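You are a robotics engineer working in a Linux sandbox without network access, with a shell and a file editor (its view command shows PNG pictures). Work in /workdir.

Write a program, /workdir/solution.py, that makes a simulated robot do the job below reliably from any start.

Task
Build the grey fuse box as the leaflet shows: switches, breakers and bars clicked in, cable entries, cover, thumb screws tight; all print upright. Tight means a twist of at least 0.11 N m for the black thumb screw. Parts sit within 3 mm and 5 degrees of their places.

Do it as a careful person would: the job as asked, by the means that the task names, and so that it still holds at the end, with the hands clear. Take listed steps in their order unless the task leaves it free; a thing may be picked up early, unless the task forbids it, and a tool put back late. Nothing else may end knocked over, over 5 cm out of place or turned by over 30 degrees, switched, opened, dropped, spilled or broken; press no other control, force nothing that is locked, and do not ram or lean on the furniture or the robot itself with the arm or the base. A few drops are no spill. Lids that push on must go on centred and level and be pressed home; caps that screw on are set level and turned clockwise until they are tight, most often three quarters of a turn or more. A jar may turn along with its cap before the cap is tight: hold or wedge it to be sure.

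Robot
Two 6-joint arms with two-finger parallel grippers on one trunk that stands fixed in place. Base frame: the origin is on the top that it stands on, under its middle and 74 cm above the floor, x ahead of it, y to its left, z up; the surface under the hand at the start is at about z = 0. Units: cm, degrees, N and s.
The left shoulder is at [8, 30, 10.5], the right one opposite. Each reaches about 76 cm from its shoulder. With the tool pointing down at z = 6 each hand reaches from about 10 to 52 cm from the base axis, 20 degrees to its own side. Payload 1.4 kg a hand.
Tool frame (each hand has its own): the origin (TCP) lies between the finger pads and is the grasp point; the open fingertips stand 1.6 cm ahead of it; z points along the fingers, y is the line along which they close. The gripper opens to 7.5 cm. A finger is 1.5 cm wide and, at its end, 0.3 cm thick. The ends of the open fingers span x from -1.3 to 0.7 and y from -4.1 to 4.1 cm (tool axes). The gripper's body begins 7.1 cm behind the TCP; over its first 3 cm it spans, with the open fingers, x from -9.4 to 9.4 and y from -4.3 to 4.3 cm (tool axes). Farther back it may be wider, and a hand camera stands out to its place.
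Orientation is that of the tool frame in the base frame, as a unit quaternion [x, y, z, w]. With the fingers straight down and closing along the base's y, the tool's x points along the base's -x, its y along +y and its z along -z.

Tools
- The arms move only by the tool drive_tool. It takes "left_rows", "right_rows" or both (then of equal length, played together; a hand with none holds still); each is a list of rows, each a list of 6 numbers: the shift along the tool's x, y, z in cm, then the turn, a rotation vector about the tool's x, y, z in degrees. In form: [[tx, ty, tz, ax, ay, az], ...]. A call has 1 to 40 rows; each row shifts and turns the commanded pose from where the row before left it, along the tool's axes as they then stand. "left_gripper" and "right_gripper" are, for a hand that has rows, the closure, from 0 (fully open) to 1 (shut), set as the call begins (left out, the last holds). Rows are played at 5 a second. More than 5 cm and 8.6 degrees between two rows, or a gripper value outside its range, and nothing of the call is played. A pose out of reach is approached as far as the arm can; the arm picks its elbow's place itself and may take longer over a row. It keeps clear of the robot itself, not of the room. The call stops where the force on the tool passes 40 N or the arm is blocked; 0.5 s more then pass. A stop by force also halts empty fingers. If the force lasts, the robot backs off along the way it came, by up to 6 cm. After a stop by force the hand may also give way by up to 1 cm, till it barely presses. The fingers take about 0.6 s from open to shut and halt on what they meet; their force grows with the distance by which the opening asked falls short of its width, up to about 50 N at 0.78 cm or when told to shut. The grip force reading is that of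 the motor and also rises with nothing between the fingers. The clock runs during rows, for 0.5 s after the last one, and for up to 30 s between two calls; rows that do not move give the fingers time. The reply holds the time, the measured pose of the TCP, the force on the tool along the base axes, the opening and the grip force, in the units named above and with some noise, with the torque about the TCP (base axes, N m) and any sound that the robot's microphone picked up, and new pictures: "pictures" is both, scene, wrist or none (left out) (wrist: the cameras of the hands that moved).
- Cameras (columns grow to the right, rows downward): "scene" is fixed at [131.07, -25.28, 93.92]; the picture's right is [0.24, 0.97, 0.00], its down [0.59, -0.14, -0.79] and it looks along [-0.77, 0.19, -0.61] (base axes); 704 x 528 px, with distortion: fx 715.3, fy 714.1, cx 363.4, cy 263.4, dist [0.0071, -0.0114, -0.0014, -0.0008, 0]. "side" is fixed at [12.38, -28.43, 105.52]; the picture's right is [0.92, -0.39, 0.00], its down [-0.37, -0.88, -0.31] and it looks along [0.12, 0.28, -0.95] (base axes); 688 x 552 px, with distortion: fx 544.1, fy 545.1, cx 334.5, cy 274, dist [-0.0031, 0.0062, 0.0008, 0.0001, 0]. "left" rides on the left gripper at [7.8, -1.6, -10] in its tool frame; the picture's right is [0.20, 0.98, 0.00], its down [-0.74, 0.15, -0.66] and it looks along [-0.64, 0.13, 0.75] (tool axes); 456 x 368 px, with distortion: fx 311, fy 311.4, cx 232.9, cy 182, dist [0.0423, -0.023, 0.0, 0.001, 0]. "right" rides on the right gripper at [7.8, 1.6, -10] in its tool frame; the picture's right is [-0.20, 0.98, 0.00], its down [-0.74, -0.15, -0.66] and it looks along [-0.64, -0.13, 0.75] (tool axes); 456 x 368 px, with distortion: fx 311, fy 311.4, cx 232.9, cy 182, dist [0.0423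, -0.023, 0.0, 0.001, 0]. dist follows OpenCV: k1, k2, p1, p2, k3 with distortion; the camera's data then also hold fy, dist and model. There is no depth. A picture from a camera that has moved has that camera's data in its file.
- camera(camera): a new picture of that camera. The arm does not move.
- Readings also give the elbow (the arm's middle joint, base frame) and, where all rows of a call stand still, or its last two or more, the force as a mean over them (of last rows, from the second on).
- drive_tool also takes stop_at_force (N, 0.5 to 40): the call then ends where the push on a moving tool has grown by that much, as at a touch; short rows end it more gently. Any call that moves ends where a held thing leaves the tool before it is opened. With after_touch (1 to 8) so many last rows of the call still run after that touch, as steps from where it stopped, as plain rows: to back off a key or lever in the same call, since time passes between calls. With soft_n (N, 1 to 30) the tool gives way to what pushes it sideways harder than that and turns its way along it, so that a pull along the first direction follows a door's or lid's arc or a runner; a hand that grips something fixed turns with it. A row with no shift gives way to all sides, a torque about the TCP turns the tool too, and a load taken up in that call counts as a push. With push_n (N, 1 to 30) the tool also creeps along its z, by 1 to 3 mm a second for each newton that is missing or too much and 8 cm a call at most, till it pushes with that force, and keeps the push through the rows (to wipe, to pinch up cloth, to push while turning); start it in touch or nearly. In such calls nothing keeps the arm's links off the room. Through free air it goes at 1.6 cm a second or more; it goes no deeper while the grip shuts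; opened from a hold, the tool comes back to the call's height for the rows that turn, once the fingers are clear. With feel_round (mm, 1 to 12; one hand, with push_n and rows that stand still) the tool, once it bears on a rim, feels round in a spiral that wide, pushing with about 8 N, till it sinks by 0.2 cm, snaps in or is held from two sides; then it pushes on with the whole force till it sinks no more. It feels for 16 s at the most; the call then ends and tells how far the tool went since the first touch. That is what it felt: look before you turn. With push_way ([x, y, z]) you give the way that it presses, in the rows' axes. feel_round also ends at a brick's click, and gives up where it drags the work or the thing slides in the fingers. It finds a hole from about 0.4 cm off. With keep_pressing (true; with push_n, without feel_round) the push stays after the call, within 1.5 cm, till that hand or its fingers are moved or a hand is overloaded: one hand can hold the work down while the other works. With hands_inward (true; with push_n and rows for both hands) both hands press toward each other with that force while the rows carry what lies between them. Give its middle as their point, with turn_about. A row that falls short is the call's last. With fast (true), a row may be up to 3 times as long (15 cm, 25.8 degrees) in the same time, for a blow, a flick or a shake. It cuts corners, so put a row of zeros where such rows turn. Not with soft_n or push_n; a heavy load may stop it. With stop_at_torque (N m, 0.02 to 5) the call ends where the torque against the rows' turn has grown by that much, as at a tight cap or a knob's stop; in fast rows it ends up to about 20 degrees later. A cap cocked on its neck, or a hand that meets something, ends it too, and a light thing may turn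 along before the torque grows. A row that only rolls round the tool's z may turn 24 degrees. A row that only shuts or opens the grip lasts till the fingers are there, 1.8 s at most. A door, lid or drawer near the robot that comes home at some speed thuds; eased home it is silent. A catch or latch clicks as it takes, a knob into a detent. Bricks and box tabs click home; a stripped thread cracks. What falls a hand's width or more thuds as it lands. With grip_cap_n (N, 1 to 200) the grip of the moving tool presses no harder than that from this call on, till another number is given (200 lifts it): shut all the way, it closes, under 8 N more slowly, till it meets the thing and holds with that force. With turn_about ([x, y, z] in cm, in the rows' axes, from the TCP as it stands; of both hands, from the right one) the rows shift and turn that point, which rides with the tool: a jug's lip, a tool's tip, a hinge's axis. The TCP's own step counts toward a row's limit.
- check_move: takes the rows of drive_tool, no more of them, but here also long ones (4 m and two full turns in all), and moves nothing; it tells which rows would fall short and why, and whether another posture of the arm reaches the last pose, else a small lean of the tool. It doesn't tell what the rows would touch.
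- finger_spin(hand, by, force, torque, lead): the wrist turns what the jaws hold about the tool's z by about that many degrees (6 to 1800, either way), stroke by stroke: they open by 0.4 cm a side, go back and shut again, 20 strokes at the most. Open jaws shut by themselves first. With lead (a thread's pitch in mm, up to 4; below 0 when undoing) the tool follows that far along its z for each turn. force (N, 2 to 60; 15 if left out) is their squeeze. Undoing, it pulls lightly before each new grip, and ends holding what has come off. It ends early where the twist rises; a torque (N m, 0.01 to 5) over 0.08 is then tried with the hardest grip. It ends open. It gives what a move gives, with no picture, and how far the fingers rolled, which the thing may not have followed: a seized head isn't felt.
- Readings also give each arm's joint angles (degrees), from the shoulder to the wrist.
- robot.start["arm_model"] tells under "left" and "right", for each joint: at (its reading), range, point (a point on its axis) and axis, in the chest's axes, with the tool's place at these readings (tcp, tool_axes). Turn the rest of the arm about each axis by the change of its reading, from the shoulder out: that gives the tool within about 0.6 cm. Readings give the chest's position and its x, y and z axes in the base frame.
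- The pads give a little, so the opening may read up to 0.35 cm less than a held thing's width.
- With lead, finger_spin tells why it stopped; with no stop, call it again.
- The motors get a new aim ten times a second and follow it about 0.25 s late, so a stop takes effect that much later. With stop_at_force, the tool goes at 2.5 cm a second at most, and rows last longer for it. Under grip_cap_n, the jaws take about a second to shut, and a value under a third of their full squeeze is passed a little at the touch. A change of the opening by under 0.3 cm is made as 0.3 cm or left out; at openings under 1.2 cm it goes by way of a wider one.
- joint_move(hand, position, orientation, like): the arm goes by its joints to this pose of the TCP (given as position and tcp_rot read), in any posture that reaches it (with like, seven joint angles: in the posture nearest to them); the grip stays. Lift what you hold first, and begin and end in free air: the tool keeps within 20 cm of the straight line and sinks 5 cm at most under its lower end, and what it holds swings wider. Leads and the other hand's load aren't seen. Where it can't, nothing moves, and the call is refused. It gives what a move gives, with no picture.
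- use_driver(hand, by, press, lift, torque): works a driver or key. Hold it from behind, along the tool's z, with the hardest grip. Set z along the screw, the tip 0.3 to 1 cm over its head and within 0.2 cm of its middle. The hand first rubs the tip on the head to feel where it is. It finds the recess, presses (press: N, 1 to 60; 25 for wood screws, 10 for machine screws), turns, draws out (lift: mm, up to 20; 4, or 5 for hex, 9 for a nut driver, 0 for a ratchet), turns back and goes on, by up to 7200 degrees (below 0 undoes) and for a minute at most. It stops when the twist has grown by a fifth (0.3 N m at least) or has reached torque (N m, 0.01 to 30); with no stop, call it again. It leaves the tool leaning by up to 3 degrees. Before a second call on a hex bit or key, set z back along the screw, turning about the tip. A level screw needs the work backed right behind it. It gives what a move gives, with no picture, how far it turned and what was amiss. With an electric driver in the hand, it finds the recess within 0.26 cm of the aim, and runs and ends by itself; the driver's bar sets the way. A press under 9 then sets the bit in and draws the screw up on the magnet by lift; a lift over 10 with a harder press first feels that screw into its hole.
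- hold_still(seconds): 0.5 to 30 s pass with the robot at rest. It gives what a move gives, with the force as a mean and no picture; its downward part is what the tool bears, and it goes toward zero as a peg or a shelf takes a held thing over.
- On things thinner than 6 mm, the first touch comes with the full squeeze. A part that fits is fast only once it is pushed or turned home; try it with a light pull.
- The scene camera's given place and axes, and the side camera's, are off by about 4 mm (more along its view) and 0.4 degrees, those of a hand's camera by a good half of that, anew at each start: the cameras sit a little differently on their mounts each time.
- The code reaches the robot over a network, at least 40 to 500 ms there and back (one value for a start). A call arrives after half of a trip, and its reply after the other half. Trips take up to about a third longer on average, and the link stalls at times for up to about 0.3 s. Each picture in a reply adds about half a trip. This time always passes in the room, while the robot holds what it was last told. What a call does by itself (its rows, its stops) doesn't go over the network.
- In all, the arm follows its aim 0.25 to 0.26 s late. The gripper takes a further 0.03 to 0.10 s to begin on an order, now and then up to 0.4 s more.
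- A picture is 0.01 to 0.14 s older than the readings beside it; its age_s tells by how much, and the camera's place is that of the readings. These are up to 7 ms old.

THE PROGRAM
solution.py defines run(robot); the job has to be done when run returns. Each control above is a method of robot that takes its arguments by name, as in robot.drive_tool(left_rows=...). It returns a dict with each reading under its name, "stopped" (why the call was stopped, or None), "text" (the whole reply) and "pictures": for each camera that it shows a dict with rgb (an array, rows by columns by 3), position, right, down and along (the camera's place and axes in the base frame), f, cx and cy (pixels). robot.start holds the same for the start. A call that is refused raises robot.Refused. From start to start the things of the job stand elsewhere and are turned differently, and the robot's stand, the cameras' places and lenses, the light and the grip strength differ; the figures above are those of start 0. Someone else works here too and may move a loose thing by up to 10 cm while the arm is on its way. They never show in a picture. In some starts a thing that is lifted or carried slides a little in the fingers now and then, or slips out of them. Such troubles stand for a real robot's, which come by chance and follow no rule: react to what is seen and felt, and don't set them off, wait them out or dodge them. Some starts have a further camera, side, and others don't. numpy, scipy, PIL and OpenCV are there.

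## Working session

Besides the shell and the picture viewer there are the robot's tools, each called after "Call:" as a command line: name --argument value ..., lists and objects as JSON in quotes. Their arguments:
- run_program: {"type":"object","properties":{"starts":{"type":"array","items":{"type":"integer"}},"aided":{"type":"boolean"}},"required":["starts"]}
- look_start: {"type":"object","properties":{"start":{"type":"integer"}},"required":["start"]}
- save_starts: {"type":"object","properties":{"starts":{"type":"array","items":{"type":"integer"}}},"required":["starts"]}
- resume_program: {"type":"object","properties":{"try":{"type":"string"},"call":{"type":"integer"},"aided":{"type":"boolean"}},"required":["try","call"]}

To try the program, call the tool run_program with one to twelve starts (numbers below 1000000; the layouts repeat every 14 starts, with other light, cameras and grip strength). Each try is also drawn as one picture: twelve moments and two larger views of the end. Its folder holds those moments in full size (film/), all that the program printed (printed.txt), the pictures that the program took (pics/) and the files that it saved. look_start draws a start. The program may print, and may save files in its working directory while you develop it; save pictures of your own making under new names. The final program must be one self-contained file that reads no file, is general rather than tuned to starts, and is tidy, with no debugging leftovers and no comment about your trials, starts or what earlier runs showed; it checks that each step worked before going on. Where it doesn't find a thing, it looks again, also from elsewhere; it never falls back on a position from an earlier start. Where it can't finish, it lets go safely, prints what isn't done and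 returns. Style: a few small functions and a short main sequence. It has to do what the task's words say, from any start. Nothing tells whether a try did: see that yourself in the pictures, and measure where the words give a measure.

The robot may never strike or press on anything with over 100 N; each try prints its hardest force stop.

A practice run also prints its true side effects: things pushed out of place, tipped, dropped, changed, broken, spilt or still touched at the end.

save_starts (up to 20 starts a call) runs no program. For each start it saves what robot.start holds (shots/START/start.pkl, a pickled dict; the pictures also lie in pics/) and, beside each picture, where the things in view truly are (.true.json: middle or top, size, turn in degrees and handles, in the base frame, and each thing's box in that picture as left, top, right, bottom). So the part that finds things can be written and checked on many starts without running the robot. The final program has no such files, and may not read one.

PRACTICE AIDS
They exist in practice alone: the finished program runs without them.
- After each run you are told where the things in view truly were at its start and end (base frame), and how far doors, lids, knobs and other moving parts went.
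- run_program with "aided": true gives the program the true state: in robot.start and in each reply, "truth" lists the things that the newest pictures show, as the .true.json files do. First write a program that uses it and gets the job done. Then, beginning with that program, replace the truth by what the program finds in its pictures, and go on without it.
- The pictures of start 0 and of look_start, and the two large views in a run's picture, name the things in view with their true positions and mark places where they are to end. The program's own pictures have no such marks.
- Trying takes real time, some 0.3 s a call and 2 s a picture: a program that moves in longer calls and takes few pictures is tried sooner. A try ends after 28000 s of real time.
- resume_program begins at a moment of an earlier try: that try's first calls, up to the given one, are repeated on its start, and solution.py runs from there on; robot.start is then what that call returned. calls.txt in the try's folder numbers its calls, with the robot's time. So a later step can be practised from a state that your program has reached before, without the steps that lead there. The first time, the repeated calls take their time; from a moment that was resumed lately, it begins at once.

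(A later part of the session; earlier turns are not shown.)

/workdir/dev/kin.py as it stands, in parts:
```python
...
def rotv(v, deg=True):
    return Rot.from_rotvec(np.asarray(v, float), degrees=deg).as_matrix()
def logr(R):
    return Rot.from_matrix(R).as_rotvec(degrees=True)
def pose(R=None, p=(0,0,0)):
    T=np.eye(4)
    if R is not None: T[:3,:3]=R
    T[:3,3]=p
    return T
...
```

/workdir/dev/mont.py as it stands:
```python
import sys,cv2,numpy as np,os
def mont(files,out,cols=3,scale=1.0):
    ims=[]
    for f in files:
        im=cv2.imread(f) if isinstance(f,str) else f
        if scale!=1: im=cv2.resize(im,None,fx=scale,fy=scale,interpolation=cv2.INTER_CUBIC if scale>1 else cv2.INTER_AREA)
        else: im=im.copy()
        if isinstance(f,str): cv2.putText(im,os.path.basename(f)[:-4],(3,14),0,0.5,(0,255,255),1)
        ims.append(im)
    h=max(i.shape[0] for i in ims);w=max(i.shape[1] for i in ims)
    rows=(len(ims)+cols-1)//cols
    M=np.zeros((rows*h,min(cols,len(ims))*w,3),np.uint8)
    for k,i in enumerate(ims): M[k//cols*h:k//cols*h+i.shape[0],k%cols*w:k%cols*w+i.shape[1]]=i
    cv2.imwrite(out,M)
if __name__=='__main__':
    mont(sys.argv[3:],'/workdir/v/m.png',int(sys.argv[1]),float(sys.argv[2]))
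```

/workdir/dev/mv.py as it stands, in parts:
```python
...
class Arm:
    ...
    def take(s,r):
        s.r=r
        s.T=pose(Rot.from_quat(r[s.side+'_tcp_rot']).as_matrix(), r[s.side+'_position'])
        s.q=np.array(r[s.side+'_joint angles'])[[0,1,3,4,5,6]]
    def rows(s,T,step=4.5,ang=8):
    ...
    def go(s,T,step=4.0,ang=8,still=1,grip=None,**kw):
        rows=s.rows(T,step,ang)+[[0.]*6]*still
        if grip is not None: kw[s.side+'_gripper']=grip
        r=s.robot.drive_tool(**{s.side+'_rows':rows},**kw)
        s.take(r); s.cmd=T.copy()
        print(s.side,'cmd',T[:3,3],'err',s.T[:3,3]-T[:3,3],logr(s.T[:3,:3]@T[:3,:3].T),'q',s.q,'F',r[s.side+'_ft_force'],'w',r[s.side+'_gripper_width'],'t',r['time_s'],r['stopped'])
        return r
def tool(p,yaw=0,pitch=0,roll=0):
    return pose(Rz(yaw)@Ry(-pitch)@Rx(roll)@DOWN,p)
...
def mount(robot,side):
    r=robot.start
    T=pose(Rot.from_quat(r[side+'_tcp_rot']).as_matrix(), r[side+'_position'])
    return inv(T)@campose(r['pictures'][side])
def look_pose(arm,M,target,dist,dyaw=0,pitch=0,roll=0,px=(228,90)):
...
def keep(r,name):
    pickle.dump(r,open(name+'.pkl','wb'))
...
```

```bash
cd /workdir
cat > dev/vis0.py <<'EOF'
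import numpy as np, cv2
from scipy.spatial import ConvexHull
from kin import *
def block(x0,x1,y0,y1,z0,z1):
    return np.array([[x,y,z] for x in (x0,x1) for y in (y0,y1) for z in (z0,z1)],float)
def drum(x,y,r,z0,z1,n=16):
    a=np.arange(n)*2*np.pi/n
    r=r*2/(1+np.cos(np.pi/n))
    return np.array([[x+r*np.cos(t),y+r*np.sin(t),z] for t in a for z in (z0,z1)])
class Shape:
    def __init__(s,solids,gap=0.3,like=None):
        s.solids=solids
        planes=[];s.first=[];col=[];E=[];own=[]
        s.topo=[]
        for k,(V,c) in enumerate(solids):
            H=ConvexHull(V)
            eq=H.equations
            face=np.array([np.argmax(np.abs(eq-e).max(1)<1e-5) for e in eq])
            ids,face=np.unique(face,return_inverse=True)
            base=len(planes); s.first.append(base)
            planes+=list(eq[ids]); col+=[c]*len(ids); own+=[k]*len(ids)
            for i,nb in enumerate(H.neighbors):
                for m,j in enumerate(nb):
                    if j>i and face[i]!=face[j]:
                        a,b=np.delete(H.simplices[i],m)
                        n=int(max(1,round(np.linalg.norm(V[a]-V[b])/gap)))
                        for u in (np.arange(n)+.5)/n: E.append((k,a,b,u,base+face[i],base+face[j]))
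        s.planes=np.array(planes); s.col=np.array(col,float); s.own=np.array(own); s.first=np.array(s.first)
        s.E=E; s.faces=np.array([e[4:] for e in E])
        s.pts,s.tan=s.points(solids)
    def points(s,solids):
        A=np.array([solids[k][0][a] for k,a,b,u,_,_ in s.E]); B=np.array([solids[k][0][b] for k,a,b,u,_,_ in s.E])
        u=np.array([e[3] for e in s.E])[:,None]
        return A+(B-A)*u,(B-A)/np.linalg.norm(B-A,axis=1)[:,None]
def cast(items,dirs):
    """items: (shape, pose in camera). returns depth, normal, colour"""
    best=np.full(len(dirs),np.inf); nrm=np.zeros((len(dirs),3)); col=np.zeros((len(dirs),3)); who=np.full(len(dirs),-1)
    dirs=dirs.astype(np.float32)
    for w,(S,T) in enumerate(items):
        N=S.planes[:,:3]@T[:3,:3].T; d=(N@T[:3,3]-S.planes[:,3]).astype(np.float32)
        den=dirs@N.T.astype(np.float32); den[den==0]=1e-9
        t=d/den
        enter=np.where(den<0,t,-np.inf)
        tn=np.maximum.reduceat(enter,S.first,axis=1); tf=np.minimum.reduceat(np.where(den>0,t,np.inf),S.first,axis=1)
        tn[(tn>tf)|(tn<0)]=np.inf
        k=tn.argmin(1); z=tn[np.arange(len(k)),k]
        m=np.flatnonzero(z<best)
        p=(enter[m]==z[m,None]).argmax(1)
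        best[m]=z[m]; nrm[m]=N[p]; col[m]=S.col[p]; who[m]=w
    return best,nrm,col,who
class View:
    def __init__(s,pic):
        s.K=np.array([[pic['f'],0,pic['cx']],[0,pic.get('fy',pic['f']),pic['cy']],[0,0,1]])
        h,w=pic['rgb'].shape[:2]
        mx,my=cv2.initUndistortRectifyMap(s.K,np.array(pic.get('dist',[0]*5),float),None,s.K,(w,h),cv2.CV_32FC1)
        s.rgb=cv2.remap(np.ascontiguousarray(pic['rgb']),mx,my,cv2.INTER_CUBIC,borderMode=cv2.BORDER_REPLICATE)
        s.T=pose(Rot.from_matrix(np.array([pic['right'],pic['down'],pic['along']]).T).as_matrix(),pic['position'])
        s.feat=feature(cv2.GaussianBlur(s.rgb.astype(np.float32),(0,0),0.6))
        s.size=np.array([w,h])
    def px(s,P):
        return P[...,:2]/P[...,2:]*[s.K[0,0],s.K[1,1]]+s.K[:2,2]
    def ray(s,uv):
        uv=np.asarray(uv,float)
        return np.concatenate([(uv-s.K[:2,2])/[s.K[0,0],s.K[1,1]],np.ones(uv.shape[:-1]+(1,))],-1)
MIX=np.array([[.33,.34,.33],[1,0,-1],[-.7,1.4,-.7]],np.float32)
def feature(rgb):
    return np.log(rgb+25).astype(np.float32)@MIX.T
WOOD=(175,140,95)
def shade(col,nrm,hit,up):
    k=nrm@up
    c=col*(0.55+0.45*np.maximum(k,0)+0.1*np.minimum(k,0))[:,None]
    c[~hit]=WOOD
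    return feature(c)
def outline(view,items,n=1):
    """visible edge samples of the first item"""
    S,T=items[0]
    P=S.pts@T[:3,:3].T+T[:3,3]
    N=S.planes[:,:3]@T[:3,:3].T
    front=(N@T[:3,3]-S.planes[:,3])<0
    uv=view.px(P)
    i=np.flatnonzero(front[S.faces].any(1)&(P[:,2]>2)&(uv>3).all(1)&(uv<view.size-4).all(1))
    P=P[i];uv=uv[i]
    t=view.px(P+0.01*S.tan[i]@T[:3,:3].T)-uv
    ln=np.linalg.norm(t,axis=1)+1e-9
    nv=np.c_[-t[:,1],t[:,0]]/ln[:,None]
    z,nr,col,who=cast(items,view.ray(np.r_[uv-0.3*nv,uv+0.3*nv]))
    up=view.T[2,:3]
    f=shade(col,nr,who>=0,up)
    k=len(i)
    dz=np.clip(z.reshape(2,k)-P[:,2],-9,9)
    on=(np.abs(dz)<0.25).any(0)&(dz>-0.4).all(0)
    step=f[k:]-f[:k]
    real=(np.abs(step).max(1)>0.12)|((nr[:k]*nr[k:]).sum(1)<0.8)|(np.abs(dz).max(0)>0.5)
    m=on&real&(ln*100>0.2*view.K[0,0]/P[:,2])
    return i[m],uv[m],nv[m],step[m]
def profiles(view,uv,nv,step,reach):
    s=np.arange(-reach-1,reach+1.01,0.5)
    tv=np.c_[nv[:,1],-nv[:,0]]
    f=0
    for o in (-1.2,0,1.2):
        xy=(uv[:,None]+o*tv[:,None]+s[None,:,None]*nv[:,None]).astype(np.float32)
        f=f+cv2.remap(view.feat,xy,None,cv2.INTER_LINEAR,borderMode=cv2.BORDER_REPLICATE)/3
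    g=f[:,4:]-f[:,:-4]
    sure=(np.abs(step)>[0.3,0.25,0.25])[:,None]
    sg=g*np.sign(step)[:,None]
    resp=np.where(sure,sg,np.abs(g)*0.6).sum(2)
    return s[2:-2],resp
def match(view,uv,nv,step,reach):
    s,r=profiles(view,uv,nv,step,reach)
    peak=np.zeros_like(r,bool); peak[:,1:-1]=(r[:,1:-1]>=r[:,:-2])&(r[:,1:-1]>r[:,2:])
    q=np.where(peak,np.maximum(r,0)/(np.maximum(r,0)+0.15),0)*np.exp(-0.5*(s/reach)**2)
    j=q.argmax(1).clip(1,len(s)-2); k=np.arange(len(j))
    a,b,c=r[k,j-1],r[k,j],r[k,j+1]
    off=s[j]+0.25*np.clip((a-c)/np.minimum(a-2*b+c,-1e-6),-1,1)
    w=np.where(q[k,j]>0,np.clip((b-0.04)/0.2,0,1),0)
    return off,w
def jac(view,P,nv,c):
    """d(offset along nv)/d(shift, turn about c), camera frame"""
    f=view.K[0,0]
    g=np.c_[nv*f,-(nv*P[:,:2]).sum(1)*f/P[:,2]]/P[:,2:]
    return np.c_[g,np.cross(P-c,g)]
def fit(view,items,reaches=(12,8,5,3,2,2),sig=(2,6)):
    S,T=items[0]; T0=T.copy(); T=T.copy()
    W=np.r_[[1/sig[0]]*3,[1/np.radians(sig[1])]*3]**2
    mid=S.pts.mean(0)
    for reach in reaches:
        i,uv,nv,step=outline(view,[(S,T)]+items[1:])
        if len(i)<8: return T,0,0
        off,w=match(view,uv,nv,step,reach)
        tgt=(uv*nv).sum(1)+off
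        for _ in range(4):
            P=S.pts[i]@T[:3,:3].T+T[:3,3]; c=T[:3,:3]@mid+T[:3,3]
            r=tgt-(view.px(P)*nv).sum(1)
            ww=w/(1+(r/(0.25*reach))**2)**2
            J=jac(view,P,nv,c)
            e0=np.r_[T0[:3,:3]@mid+T0[:3,3]-c,np.radians(logr(T0[:3,:3]@T[:3,:3].T))]
            d=np.linalg.solve(J.T@(J*ww[:,None])+np.diag(W)*4,J.T@(ww*r)+4*W*e0)
            R=rotv(d[3:],False); T=pose(R,c+d[:3]-R@c)@T
    return T,float((w*(np.abs(r)<1)).mean()),len(i)
def draw(view,items,scale=3,img=None,colr=(255,0,255),lines=False):
    if img is None: img=cv2.resize(view.rgb[...,::-1],None,fx=scale,fy=scale,interpolation=cv2.INTER_CUBIC)
    i,uv,nv,step=outline(view,items)
    for p in uv:
        cv2.circle(img,tuple(np.round(((p+.5)*scale-.5)*8).astype(int)),8,colr,-1,cv2.LINE_AA,3)
    return img
def grid(img,scale,off=(0,0),stepx=20):
    h,w=img.shape[:2]
    for x in range(-(-off[0]//stepx)*stepx,off[0]+int(w/scale),stepx):
        X=int((x-off[0]+.5)*scale); cv2.line(img,(X,0),(X,8),(0,255,255),1); cv2.putText(img,str(x),(X-10,20),0,0.35,(0,255,255),1)
    for y in range(-(-off[1]//stepx)*stepx,off[1]+int(h/scale),stepx):
        Y=int((y-off[1]+.5)*scale); cv2.line(img,(0,Y),(8,Y),(0,255,255),1); cv2.putText(img,str(y),(10,Y+4),0,0.35,(0,255,255),1)
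    return img
def load(f):
    import pickle
    r=pickle.load(open(f,'rb'))
    side=[k for k in r['pictures'] if k in('left','right')][0]
    v=View(r['pictures'][side]); v.r=r; v.side=side; v.f=f
    v.tcp=pose(Rot.from_quat(r[side+'_tcp_rot']).as_matrix(), r[side+'_position'])
    v.q=np.array(r[side+'_joint angles'])[[0,1,3,4,5,6]]
    v.width=r[side+'_gripper_width']
    return v
EOF
cd dev; python3 -c "
from vis0 import *
from mont import mont
a=load('../runs/004_start0/s002.pkl'); b=load('../runs/004_start0/s005.pkl')
ims=[cv2.resize(v.rgb[:260,:,::-1],None,fx=3,fy=3,interpolation=cv2.INTER_CUBIC) for v in (a,b)]
mont(ims,'../v/m.png',1)
print(a.r['truth'])
" | cut -c1-600
```

```text
[{'name': 'black cable entry', 'centre': [23.1, 1.9, 2.6], 'size': [4.4, 1.4, 2.8], 'yaw': -69.0, 'tilt': 0, 'foot_top_z': [1.2, 4.0]}, {'name': 'black cable entry', 'centre': [15.4, -36.7, 1.4], 'size': [4.4, 1.4, 2.8], 'yaw': -146.0, 'tilt': 0, 'foot_top_z': [0.0, 2.8]}, {'name': 'white fuse box cover', 'centre': [39.5, -26.0, 3.3], 'size': [23.0, 19.0, 4.3], 'yaw': -90.0, 'tilt': 0, 'foot_top_z': [1.2, 5.5]}, {'name': 'red main switch', 'centre': [41.5, 23.6, 5.0], 'size': [3.5, 8.4, 7.6], 'yaw': -90.0, 'tilt': 0, 'foot_top_z': [1.2, 8.8]}, {'name': 'black trip switch', 'centre': [51.7, 19.
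```

View /workdir/v/m.png

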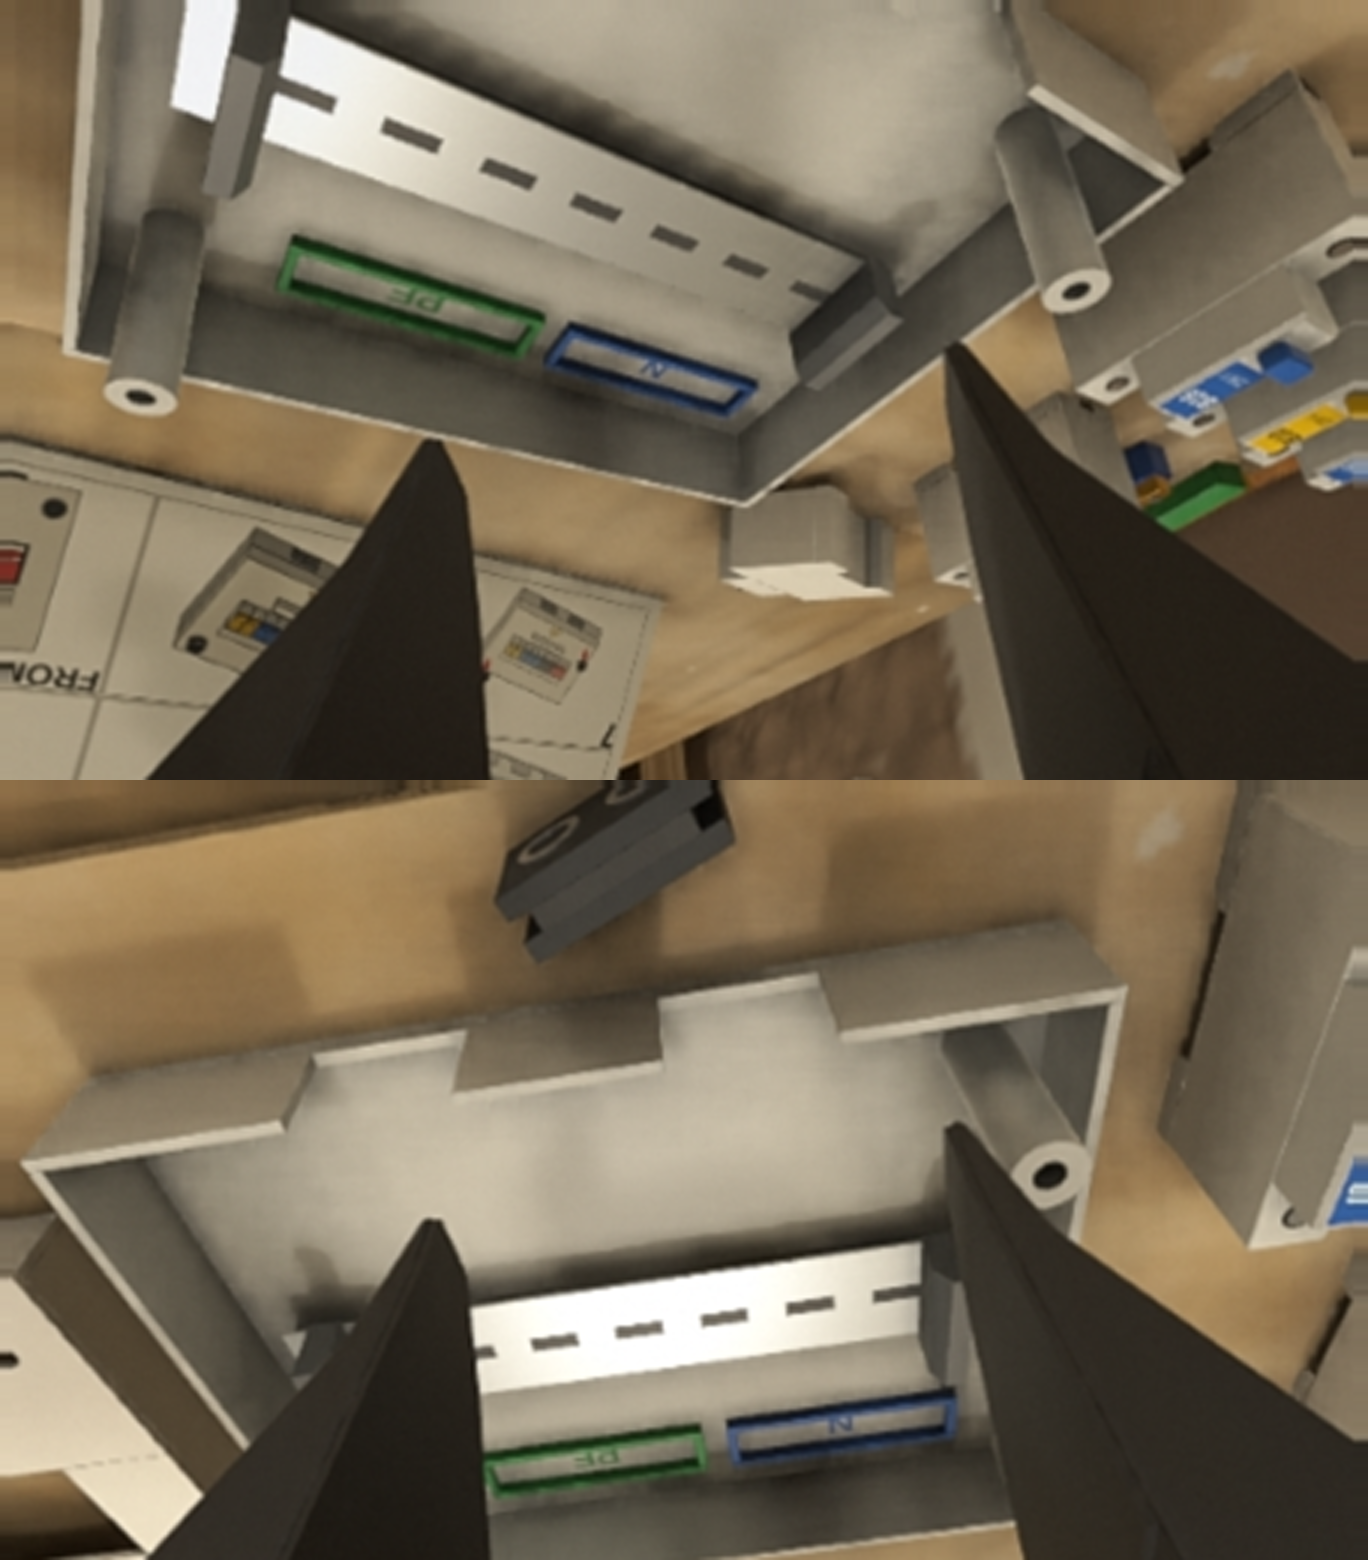

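```bash
cd /workdir/dev; cat > ba0.py <<'EOF'
from vis0 import *
from scipy.optimize import least_squares
np.set_printoptions(precision=2,suppress=True)
a=load('../runs/004_start0/s002.pkl'); b=load('../runs/004_start0/s005.pkl')
P0=dict(H=3.5,px=9.7,py=7.7,c0=2,c1=5.6,cz=.7,s0=.3,s1=7.7,sy0=5.5,sy1=7.3,sz=.8,d=2.4,ry=-.5,rz=1.0,rl=9.8,rw=1.75,d0=0)
def pts(p):
    globals().update(p)
    A=[((11.5,9.5,H),(64,351)),((-11.5,9.5,H),(746,506)),((-11.5,-9.5,H),(1184,181)),((px,py,6),(141,397)),((-px,-py,6),(1076,291)),((-c1,-9.5,H),(1034,85)),
    ((s1,sy0,sz),(296,240)),((s1,sy1,sz),(279,288)),((s0,sy1,sz),(526,357)),((s0,sy0,sz),(545,316)),((-s0,sy0,sz),(564,330)),((-s0,sy1,sz),(546,364)),((-s1,sy1,sz),(738,415)),((-s1,sy0,sz),(757,386)),((rl,ry+rw,rz),(171,106))]
    A+=[((d0+d*(3-k),ry,rz),u) for k,u in enumerate([(304,94),(412,134),(508,173),(595,207),(673,237),(745,266),(812,291)])]
    B=[((11.5,-9.5,H),(21,1162)),((-11.5,-9.5,H),(1127,986)),((-px,-py,6),(1050,1175)),((c1,-9.5,H),(283,1121)),((c0,-9.5,H),(456,1085)),((-c0,-9.5,H),(660,1049)),((-c1,-9.5,H),(837,1027)),
    ((c1,-9.5,cz),(315,1056)),((c0,-9.5,cz),(466,1031)),((-c0,-9.5,cz),(659,998)),((-c1,-9.5,cz),(818,973)),((-s0,sy0,sz),(727,1421)),((-s1,sy0,sz),(955,1391)),((-s0,sy1,sz),(731,1465)),((-s1,sy1,sz),(955,1434)),((s0,sy0,sz),(704,1430)),((s0,sy1,sz),(705,1470)),((s1,sy1,sz),(494,1497)),((s1,sy0,sz),(485,1460)),((11.5,-9.5,0),(95,1078)),((-11.5,-9.5,0),(1063,918))]
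    B+=[((d0+d*(1-k),ry,rz),u) for k,u in enumerate([(555,1342),(638,1329),(724,1317),(810,1305),(897,1293)])]
    return A,[(P,(u[0],u[1]-780)) for P,u in B]
W=pose(Rz(-90),[36,0,1.2])
def res(x):
    p=dict(zip(P0,x[12:])); out=[]
    for k,(v,L) in enumerate(zip((a,b),pts(p))):
        T=inv(v.T@pose(rotv(x[6*k:6*k+3]),x[6*k+3:6*k+6]))@W
        P=np.array([l[0] for l in L]); U=(np.array([l[1] for l in L])+.5)/3-.5
        out.append((v.px(P@T[:3,:3].T+T[:3,3])-U).ravel())
    return np.concatenate(out)
s=least_squares(res,np.r_[np.zeros(12),list(P0.values())],loss='soft_l1')
print(s.x[:12]); print({k:round(float(v),2) for k,v in zip(P0,s.x[12:])}); print(s.fun)
EOF
python3 ba0.py; python3 -c "
from vis0 import *
from mont import mont
fs=['005_start1/s%03d'%i for i in range(1,30)]
ims=[cv2.putText(load('../runs/'+f+'.pkl').rgb[:220,:,::-1].copy(),f[-3:],(3,14),0,.5,(0,255,255)) for f in fs[:28]]
mont(ims,'../v/m.png',4)
"
```

```text
[-4.29  0.87  2.05  1.53 -0.51 -0.26 -4.66 -2.81  4.27  3.18 -2.27 -0.37]
{'H': 3.48, 'px': 9.43, 'py': 6.88, 'c0': 2.21, 'c1': 5.81, 'cz': 1.07, 's0': 0.38, 's1': 7.21, 'sy0': 3.14, 'sy1': 5.08, 'sz': 3.01, 'd': 2.45, 'ry': -0.32, 'rz': 1.93, 'rl': 10.26, 'rw': 1.73, 'd0': 0.52}
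[  1.73   0.25   0.43  -0.04   0.    -1.01   4.87  -0.08  -0.     0.53
   3.61  -0.56  -0.68  -0.25  -0.81  -0.32  -2.59  -0.14   0.3    1.
   1.8   -1.19  -1.68  -0.29  -5.36   0.07  -0.61  -0.25  -0.     0.
  -0.37  -0.85   0.09   0.37   0.42   0.28   0.3    0.46   0.24   0.82
  -0.33   0.5   -1.39   0.66   9.79   1.58   4.04  -7.56   0.86  -0.4
   2.01   0.38  -2.22   2.4   -0.93   1.45  -0.26  -2.37   1.61   2.36
   0.68   1.06   0.13  -0.37   1.8   -2.69 -11.38   2.31 -11.16   2.23
  -8.65  -0.01 -10.61   1.11 -11.78   0.37  -7.7   -0.7   -5.37  -1.08
  -9.83  -0.23   7.39   1.39   6.94  -9.1    0.13  -0.41  -0.05  -0.14
  -0.57  -0.29  -0.38  -0.55   0.18  -0.92]
```

View /workdir/v/m.png

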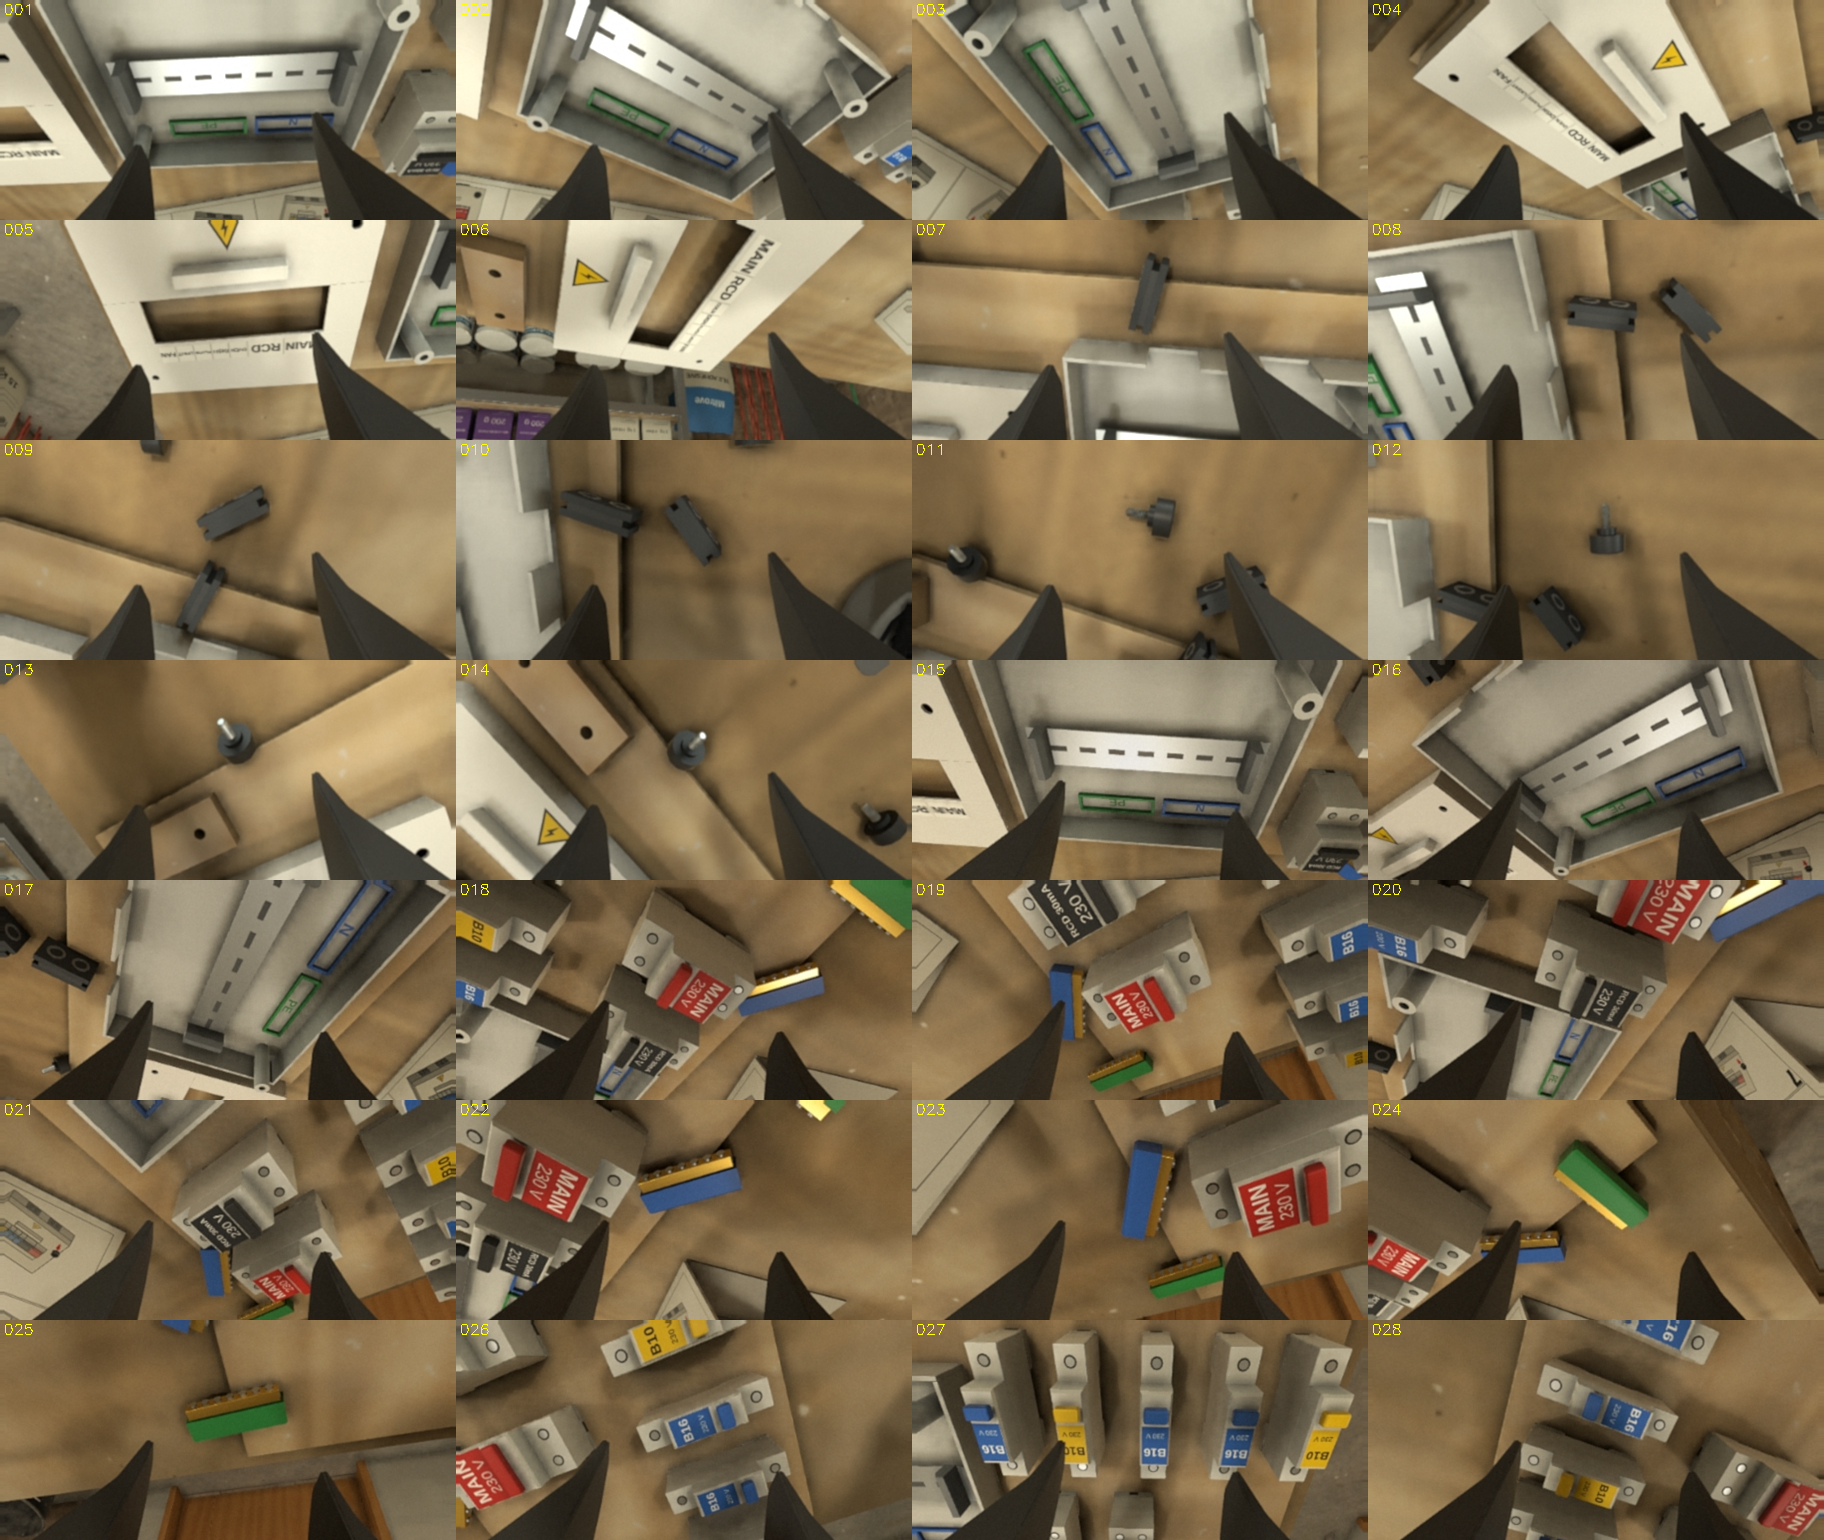

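```bash
cd /workdir/dev; python3 - <<'EOF'
s=open('ba0.py').read()
s=s.replace('d0=0)','d0=0,so=-1)').replace('((s1,','((so+s1,').replace('((s0,','((so+s0,').replace('((-s0,','((so-s0,').replace('((-s1,','((so-s1,')
open('ba0.py','w').write(s)
EOF
python3 ba0.py; python3 -c "
from vis0 import *
from mont import mont
def crop(f,x,y,w=110,h=90,s=4):
    return cv2.resize(load('../runs/'+f+'.pkl').rgb[y:y+h,x:x+w,::-1],None,fx=s,fy=s,interpolation=cv2.INTER_CUBIC)
g=lambda im:(255*(im/255.)**0.6).astype(np.uint8)
ims=[g(crop('005_start1/s008',190,40)),g(crop('005_start1/s010',95,30)),g(crop('005_start1/s009',180,30)),g(crop('005_start1/s007',190,20)),g(crop('005_start1/s012',190,50)),g(crop('005_start1/s011',190,35)),g(crop('005_start1/s013',180,40)),crop('005_start1/s025',180,50),crop('005_start1/s022',180,30),crop('005_start1/s001',80,30),crop('005_start1/s016',290,0),crop('005_start1/s003',200,120)]
mont(ims,'../v/m.png',4)
"
```

```text
[-4.72 -0.75  1.49  2.62 -0.73 -0.09 -2.65  1.5   3.91  1.65 -1.65 -0.56]
{'H': 3.55, 'px': 9.51, 'py': 7.01, 'c0': 2.17, 'c1': 5.79, 'cz': 0.83, 's0': 0.41, 's1': 8.12, 'sy0': 5.51, 'sy1': 7.62, 'sz': 0.82, 'd': 2.49, 'ry': -0.05, 'rz': 1.42, 'rl': 10.0, 'rw': 1.77, 'd0': 0.02, 'so': -1.5}
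[ 0.06  0.24  0.39  0.36 -0.17 -0.35  0.04  0.05 -0.35  0.61  0.07 -0.31
 -0.34  0.33  0.28 -0.49 -1.31 -0.35  0.93  1.34  2.36 -0.9  -0.48 -0.54
 -3.31 -0.    0.95  0.11  0.   -0.   -0.31 -0.5  -0.1   0.35  0.2   0.01
  0.2   0.04  0.39  0.3   0.14 -0.06 -0.54  0.08  0.59 -0.45 -0.55 -0.83
  0.   -0.67  0.22 -0.75 -0.96  2.17  0.45  3.02  0.47  0.87 -0.16 -0.11
  0.85 -0.2  -0.51  0.47 -0.08  0.04 -0.25  1.67  0.39  1.01  0.82 -0.25
 -0.64  0.07 -0.71 -0.2   1.71 -0.85  0.81 -0.1  -2.19  0.16 -1.18 -0.41
  0.29 -0.54  0.09 -0.09  0.4   0.18 -0.01  0.07 -0.14 -0.07 -0.33 -0.26]
```

View /workdir/v/m.png

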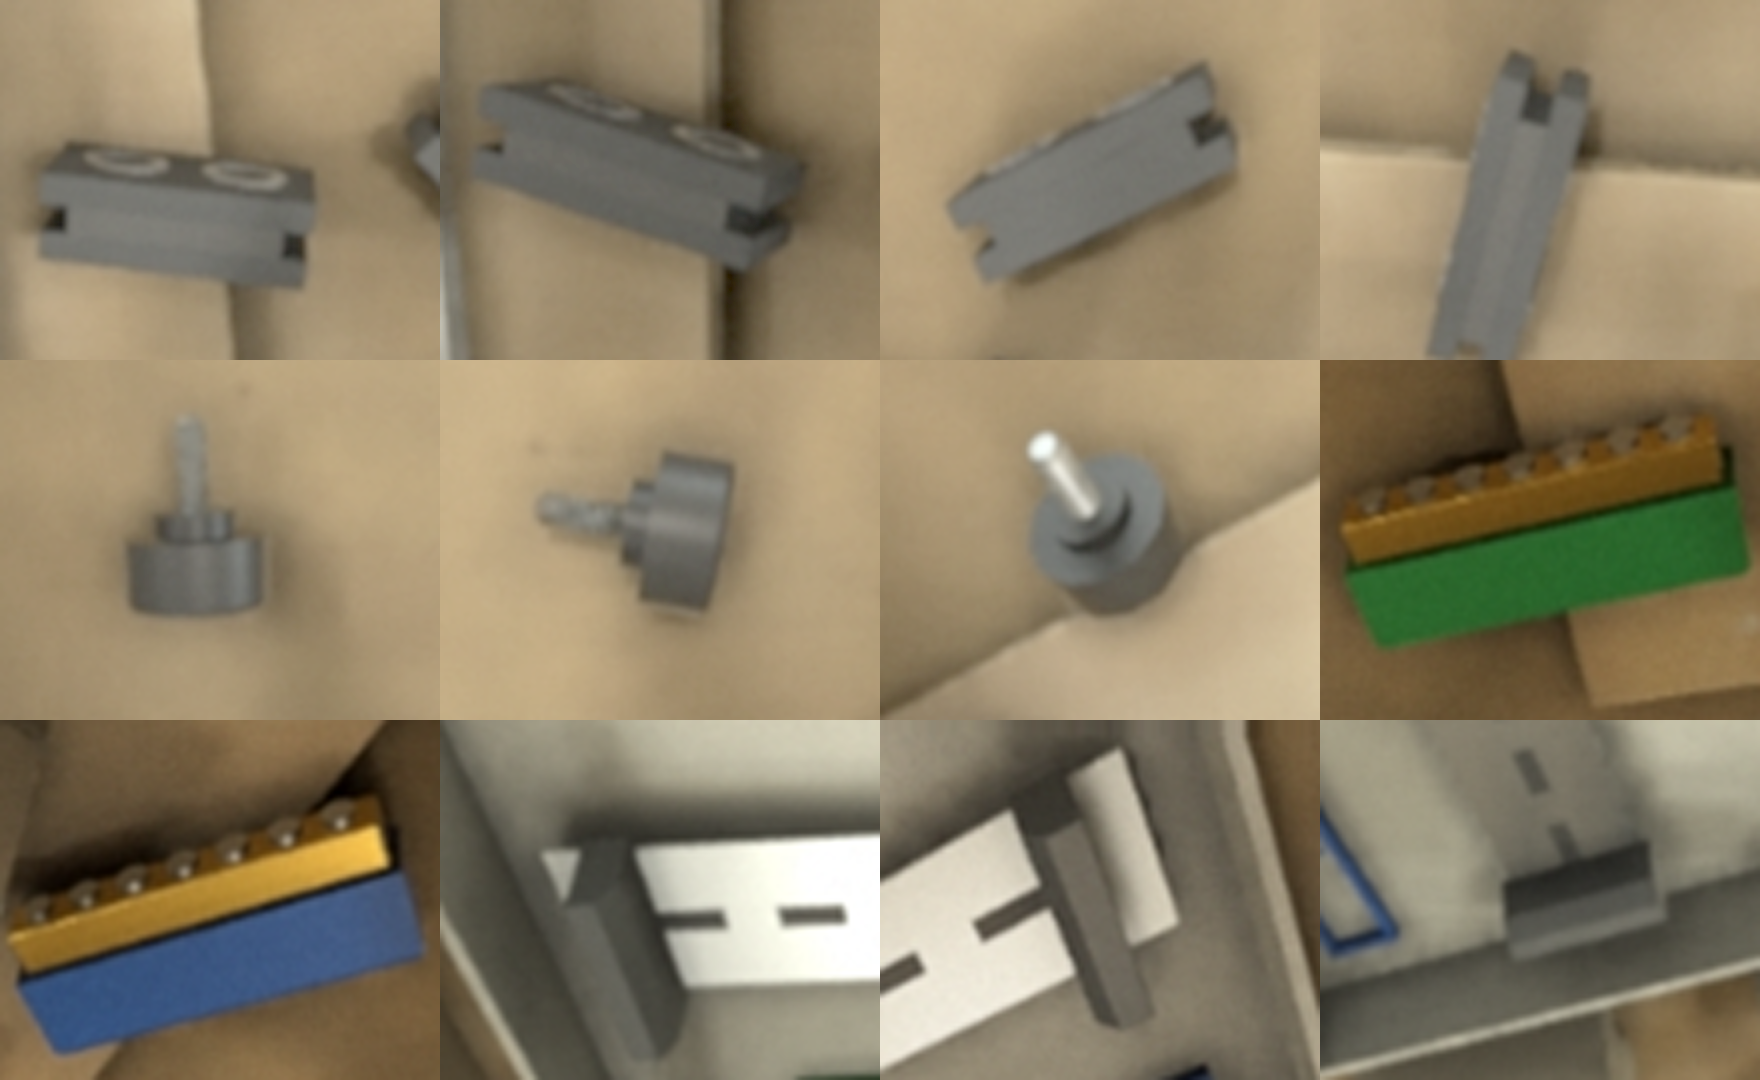

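```bash
cd /workdir; cat > solution.py <<'EOF'
import sys,os,pickle,time
sys.path.insert(0,'/workdir/dev')
def run(robot):
    sys.stdout=open('log.txt','w',buffering=1)
    from mv import Arm,tool,np,mount,look_pose,ok,jgo,keep,best_look,SH
    L=Arm(robot,'left');R=Arm(robot,'right')
    keep(robot.start,'s000')
    L.go(tool([36,30,18],0,20)); R.go(tool([30,-30,16],0,5))
    n=0
    for yaw,g in ((0,0),(-90,0),(-90,0.7),(60,0.7),(0,1)):
        T=tool([27,-52,12],yaw,0)
        print(ok(R,T))
        jgo(R,T,grip=g); r=robot.camera(camera='side'); n+=1; keep(r,f'g{n}'); print(r['text'])
    for A,y in ((R,-22),(L,8)):
        jgo(A,tool([30,y,13],0,0),grip=0)
        for g in (0,.2,.4,.6,.8,.9,1):
            n+=1; keep(A.go(A.cmd,grip=g,still=3,pictures='wrist'),f'w{n:02d}')
            print(A.r[A.side+'_finger_force'])
        jgo(A,tool([26,np.sign(y)*30,18],0,15),grip=0)
EOF
```

```text
(no output)
```

Call:
run_program --starts '[2]'

```text
start 2: the program ran to its end; ended at 59 s after 30 calls; force stops 0; side effects: none; picture: runs/006_start2/film.png
truly, at the start (base frame, cm): black cable entry middle [18.5, 1.6, 1.4], turned 136.0 degrees; black cable entry middle [19.8, -28.9, 1.4], turned 60.0 degrees; white fuse box cover middle [45.0, -27.1, 3.2], turned 92.0 degrees; red main switch middle [41.5, 23.6, 5.0], turned -90.0 degrees; black trip switch middle [38.2, 17.9, 3.0], turned 118.0 degrees; blue circuit breaker middle [28.5, 15.6, 5.0], turned -90.0 degrees; blue circuit breaker middle [28.5, 25.2, 5.0], turned -90.0 degrees; blue circuit breaker middle [28.5, 30.0, 5.0], turned -90.0 degrees; yellow circuit breaker middle [28.5, 20.4, 5.0], turned -90.0 degrees; yellow circuit breaker middle [28.5, 34.8, 5.0], turned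 -90.0 degrees; blue neutral bar middle [51.3, 29.4, 0.7], turned 90.0 degrees; green earth bar middle [39.5, 34.6, 1.9], turned -33.0 degrees; black thumb screw middle [17.3, -15.7, 1.3], turned -33.0 degrees; black thumb screw middle [19.6, -17.3, 1.3], turned 158.0 degrees; grey fuse box middle [36.0, 0.0, 4.2], turned -90.0 degrees; fuse box kit board middle [36.0, 0.0, 1.5], turned -90.0 degrees
truly, at the end (base frame, cm): black cable entry middle [18.5, 1.6, 1.4], turned 136.0 degrees; black cable entry middle [19.8, -28.9, 1.4], turned 60.0 degrees; white fuse box cover middle [45.0, -27.1, 3.2], turned 92.0 degrees; red main switch middle [41.5, 23.6, 5.0], turned -90.0 degrees; black trip switch middle [38.2, 17.9, 3.0], turned 118.0 degrees; blue circuit breaker middle [28.5, 15.6, 5.0], turned -90.0 degrees; blue circuit breaker middle [28.5, 25.2, 5.0], turned -90.0 degrees; blue circuit breaker middle [28.5, 30.0, 5.0], turned -90.0 degrees; yellow circuit breaker middle [28.5, 20.4, 5.0], turned -90.0 degrees; yellow circuit breaker middle [28.5, 34.8, 5.0], turned -90.0 degrees; blue neutral bar middle [51.3, 29.4, 0.7], turned 90.0 degrees; green earth bar middle [39.5, 34.6, 1.9], turned -33.0 degrees; black thumb screw middle [17.3, -15.7, 1.3], turned -33.0 degrees; black thumb screw middle [19.6, -17.3, 1.3], turned 158.0 degrees; fuse box kit board middle [36.0, 0.0, 1.5], turned -90.0 degrees; grey fuse box middle [36.0, 0.0, 4.2], turned -90.0 degrees
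```

```bash
cd /workdir/dev; tail -32 ../runs/006_start2/log.txt | cut -c1-150; python3 -c "
from vis0 import *
import pickle
from mont import mont
ims=[]
for n in (1,2,3,4):
    r=pickle.load(open(f'../runs/006_start2/g{n}.pkl','rb')); v=View(r['pictures']['side'])
    im=(255*(v.rgb[...,::-1]/255.)**0.6).astype(np.uint8)
    ims.append(im)
mont(ims,'../v/m.png',2,1.3)
print(r.keys())
"
```

```text
right cmd [ 30. -22.  13.] err [0.23 0.08 0.01] [ 0.46  0.   -0.11] q [15.5  5.4 97.8 76.7 89.6 15.6] t 23.7 None
right cmd [ 30. -22.  13.] err [0.23 0.08 0.01] [ 0.46  0.   -0.11] q [15.5  5.4 97.8 76.7 89.6 15.6] F [1.3, 0.8, 0.3] w 7.47 t 25.4 None
0.1
right cmd [ 30. -22.  13.] err [ 0.17  0.   -0.02] [ 0.34  0.11 -0.11] q [15.5  5.3 98.1 76.7 89.7 15.6] F [1.6, 0.4, -0.3] w 5.97 t 27.5 None
0.1
right cmd [ 30. -22.  13.] err [ 0.16 -0.02 -0.02] [ 0.34  0.11 -0.11] q [15.4  5.3 98.1 76.7 89.7 15.5] F [0.6, -0.2, -0.3] w 4.47 t 29.6 None
0.1
right cmd [ 30. -22.  13.] err [ 0.16 -0.04 -0.02] [ 0.    0.   -0.23] q [15.5  5.3 98.1 76.7 90.  15.7] F [1.5, -0.6, -0.3] w 2.97 t 31.6 None
0.0
right cmd [ 30. -22.  13.] err [ 0.16 -0.05 -0.02] [ 0.    0.   -0.23] q [15.5  5.3 98.1 76.7 90.  15.7] F [1.0, -0.2, 0.4] w 1.47 t 33.7 None
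0.1
right cmd [ 30. -22.  13.] err [ 0.14 -0.06 -0.05] [ 0.    0.   -0.23] q [15.5  5.3 98.1 76.7 90.  15.7] F [0.9, -1.0, -0.1] w 0.72 t 35.6 None
0.0
right cmd [ 30. -22.  13.] err [ 0.14 -0.05 -0.05] [ 0.    0.   -0.34] q [15.5  5.3 98.1 76.7 90.  15.7] F [0.5, 0.5, 0.5] w 0.0 t 37.7 None
43.4
right cmd [ 26. -30.  18.] err [ 0.02  0.09 -0.05] [-0.11  0.52 -0.01] q [  0.4 -17.8 106.2  77.   90.2   0.4] t 39.5 None
left cmd [30.  8. 13.] err [-0.14  0.06  0.05] [-0.34 -0.23 -0.23] q [37.8 18.7 81.5 79.5 89.9 37.7] t 41.8 None
left cmd [30.  8. 13.] err [-0.11  0.03  0.1 ] [-0.34 -0.23 -0.23] q [37.8 18.7 81.3 79.6 89.9 37.7] F [-2.1, 0.8, -1.3] w 7.5 t 43.5 None
0.0
left cmd [30.  8. 13.] err [-0.09 -0.02  0.05] [-0.11 -0.23 -0.34] q [37.9 19.1 81.  79.8 90.  37.6] F [-0.6, 0.4, -0.1] w 6.0 t 45.6 None
0.0
left cmd [30.  8. 13.] err [-0.14  0.02  0.07] [0. 0. 0.] q [37.9 19.1 80.9 80.  90.  37.9] F [-1.6, 0.9, -1.0] w 4.5 t 47.6 None
0.0
left cmd [30.  8. 13.] err [-0.13  0.01  0.07] [0. 0. 0.] q [37.9 19.1 80.9 80.  90.  37.9] F [-1.7, 1.7, -1.0] w 3.0 t 49.7 None
0.1
left cmd [30.  8. 13.] err [-0.1   0.02  0.07] [ 0.   -0.11  0.  ] q [37.8 19.1 80.9 79.9 90.  37.8] F [-0.4, 1.1, -0.3] w 1.5 t 51.8 None
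0.1
left cmd [30.  8. 13.] err [-0.11  0.01  0.07] [ 0.   -0.11  0.  ] q [37.9 19.1 80.9 80.  90.  37.9] F [-1.4, 0.9, -0.8] w 0.81 t 53.7 None
0.1
left cmd [30.  8. 13.] err [-0.08  0.01  0.06] [-0.11 -0.11  0.  ] q [37.8 19.1 80.9 79.9 90.  37.8] F [1.3, -0.1, 1.1] w 0.0 t 55.8 None
44.8
left cmd [26. 30. 18.] err [-0.01 -0.03 -0.04] [0.34 0.18 0.04] q [  0.3 -18.  106.4  76.9  90.3   0.3] t 58.4 None
dict_keys(['stopped', 'text', 'taken', 'pictures'])
```

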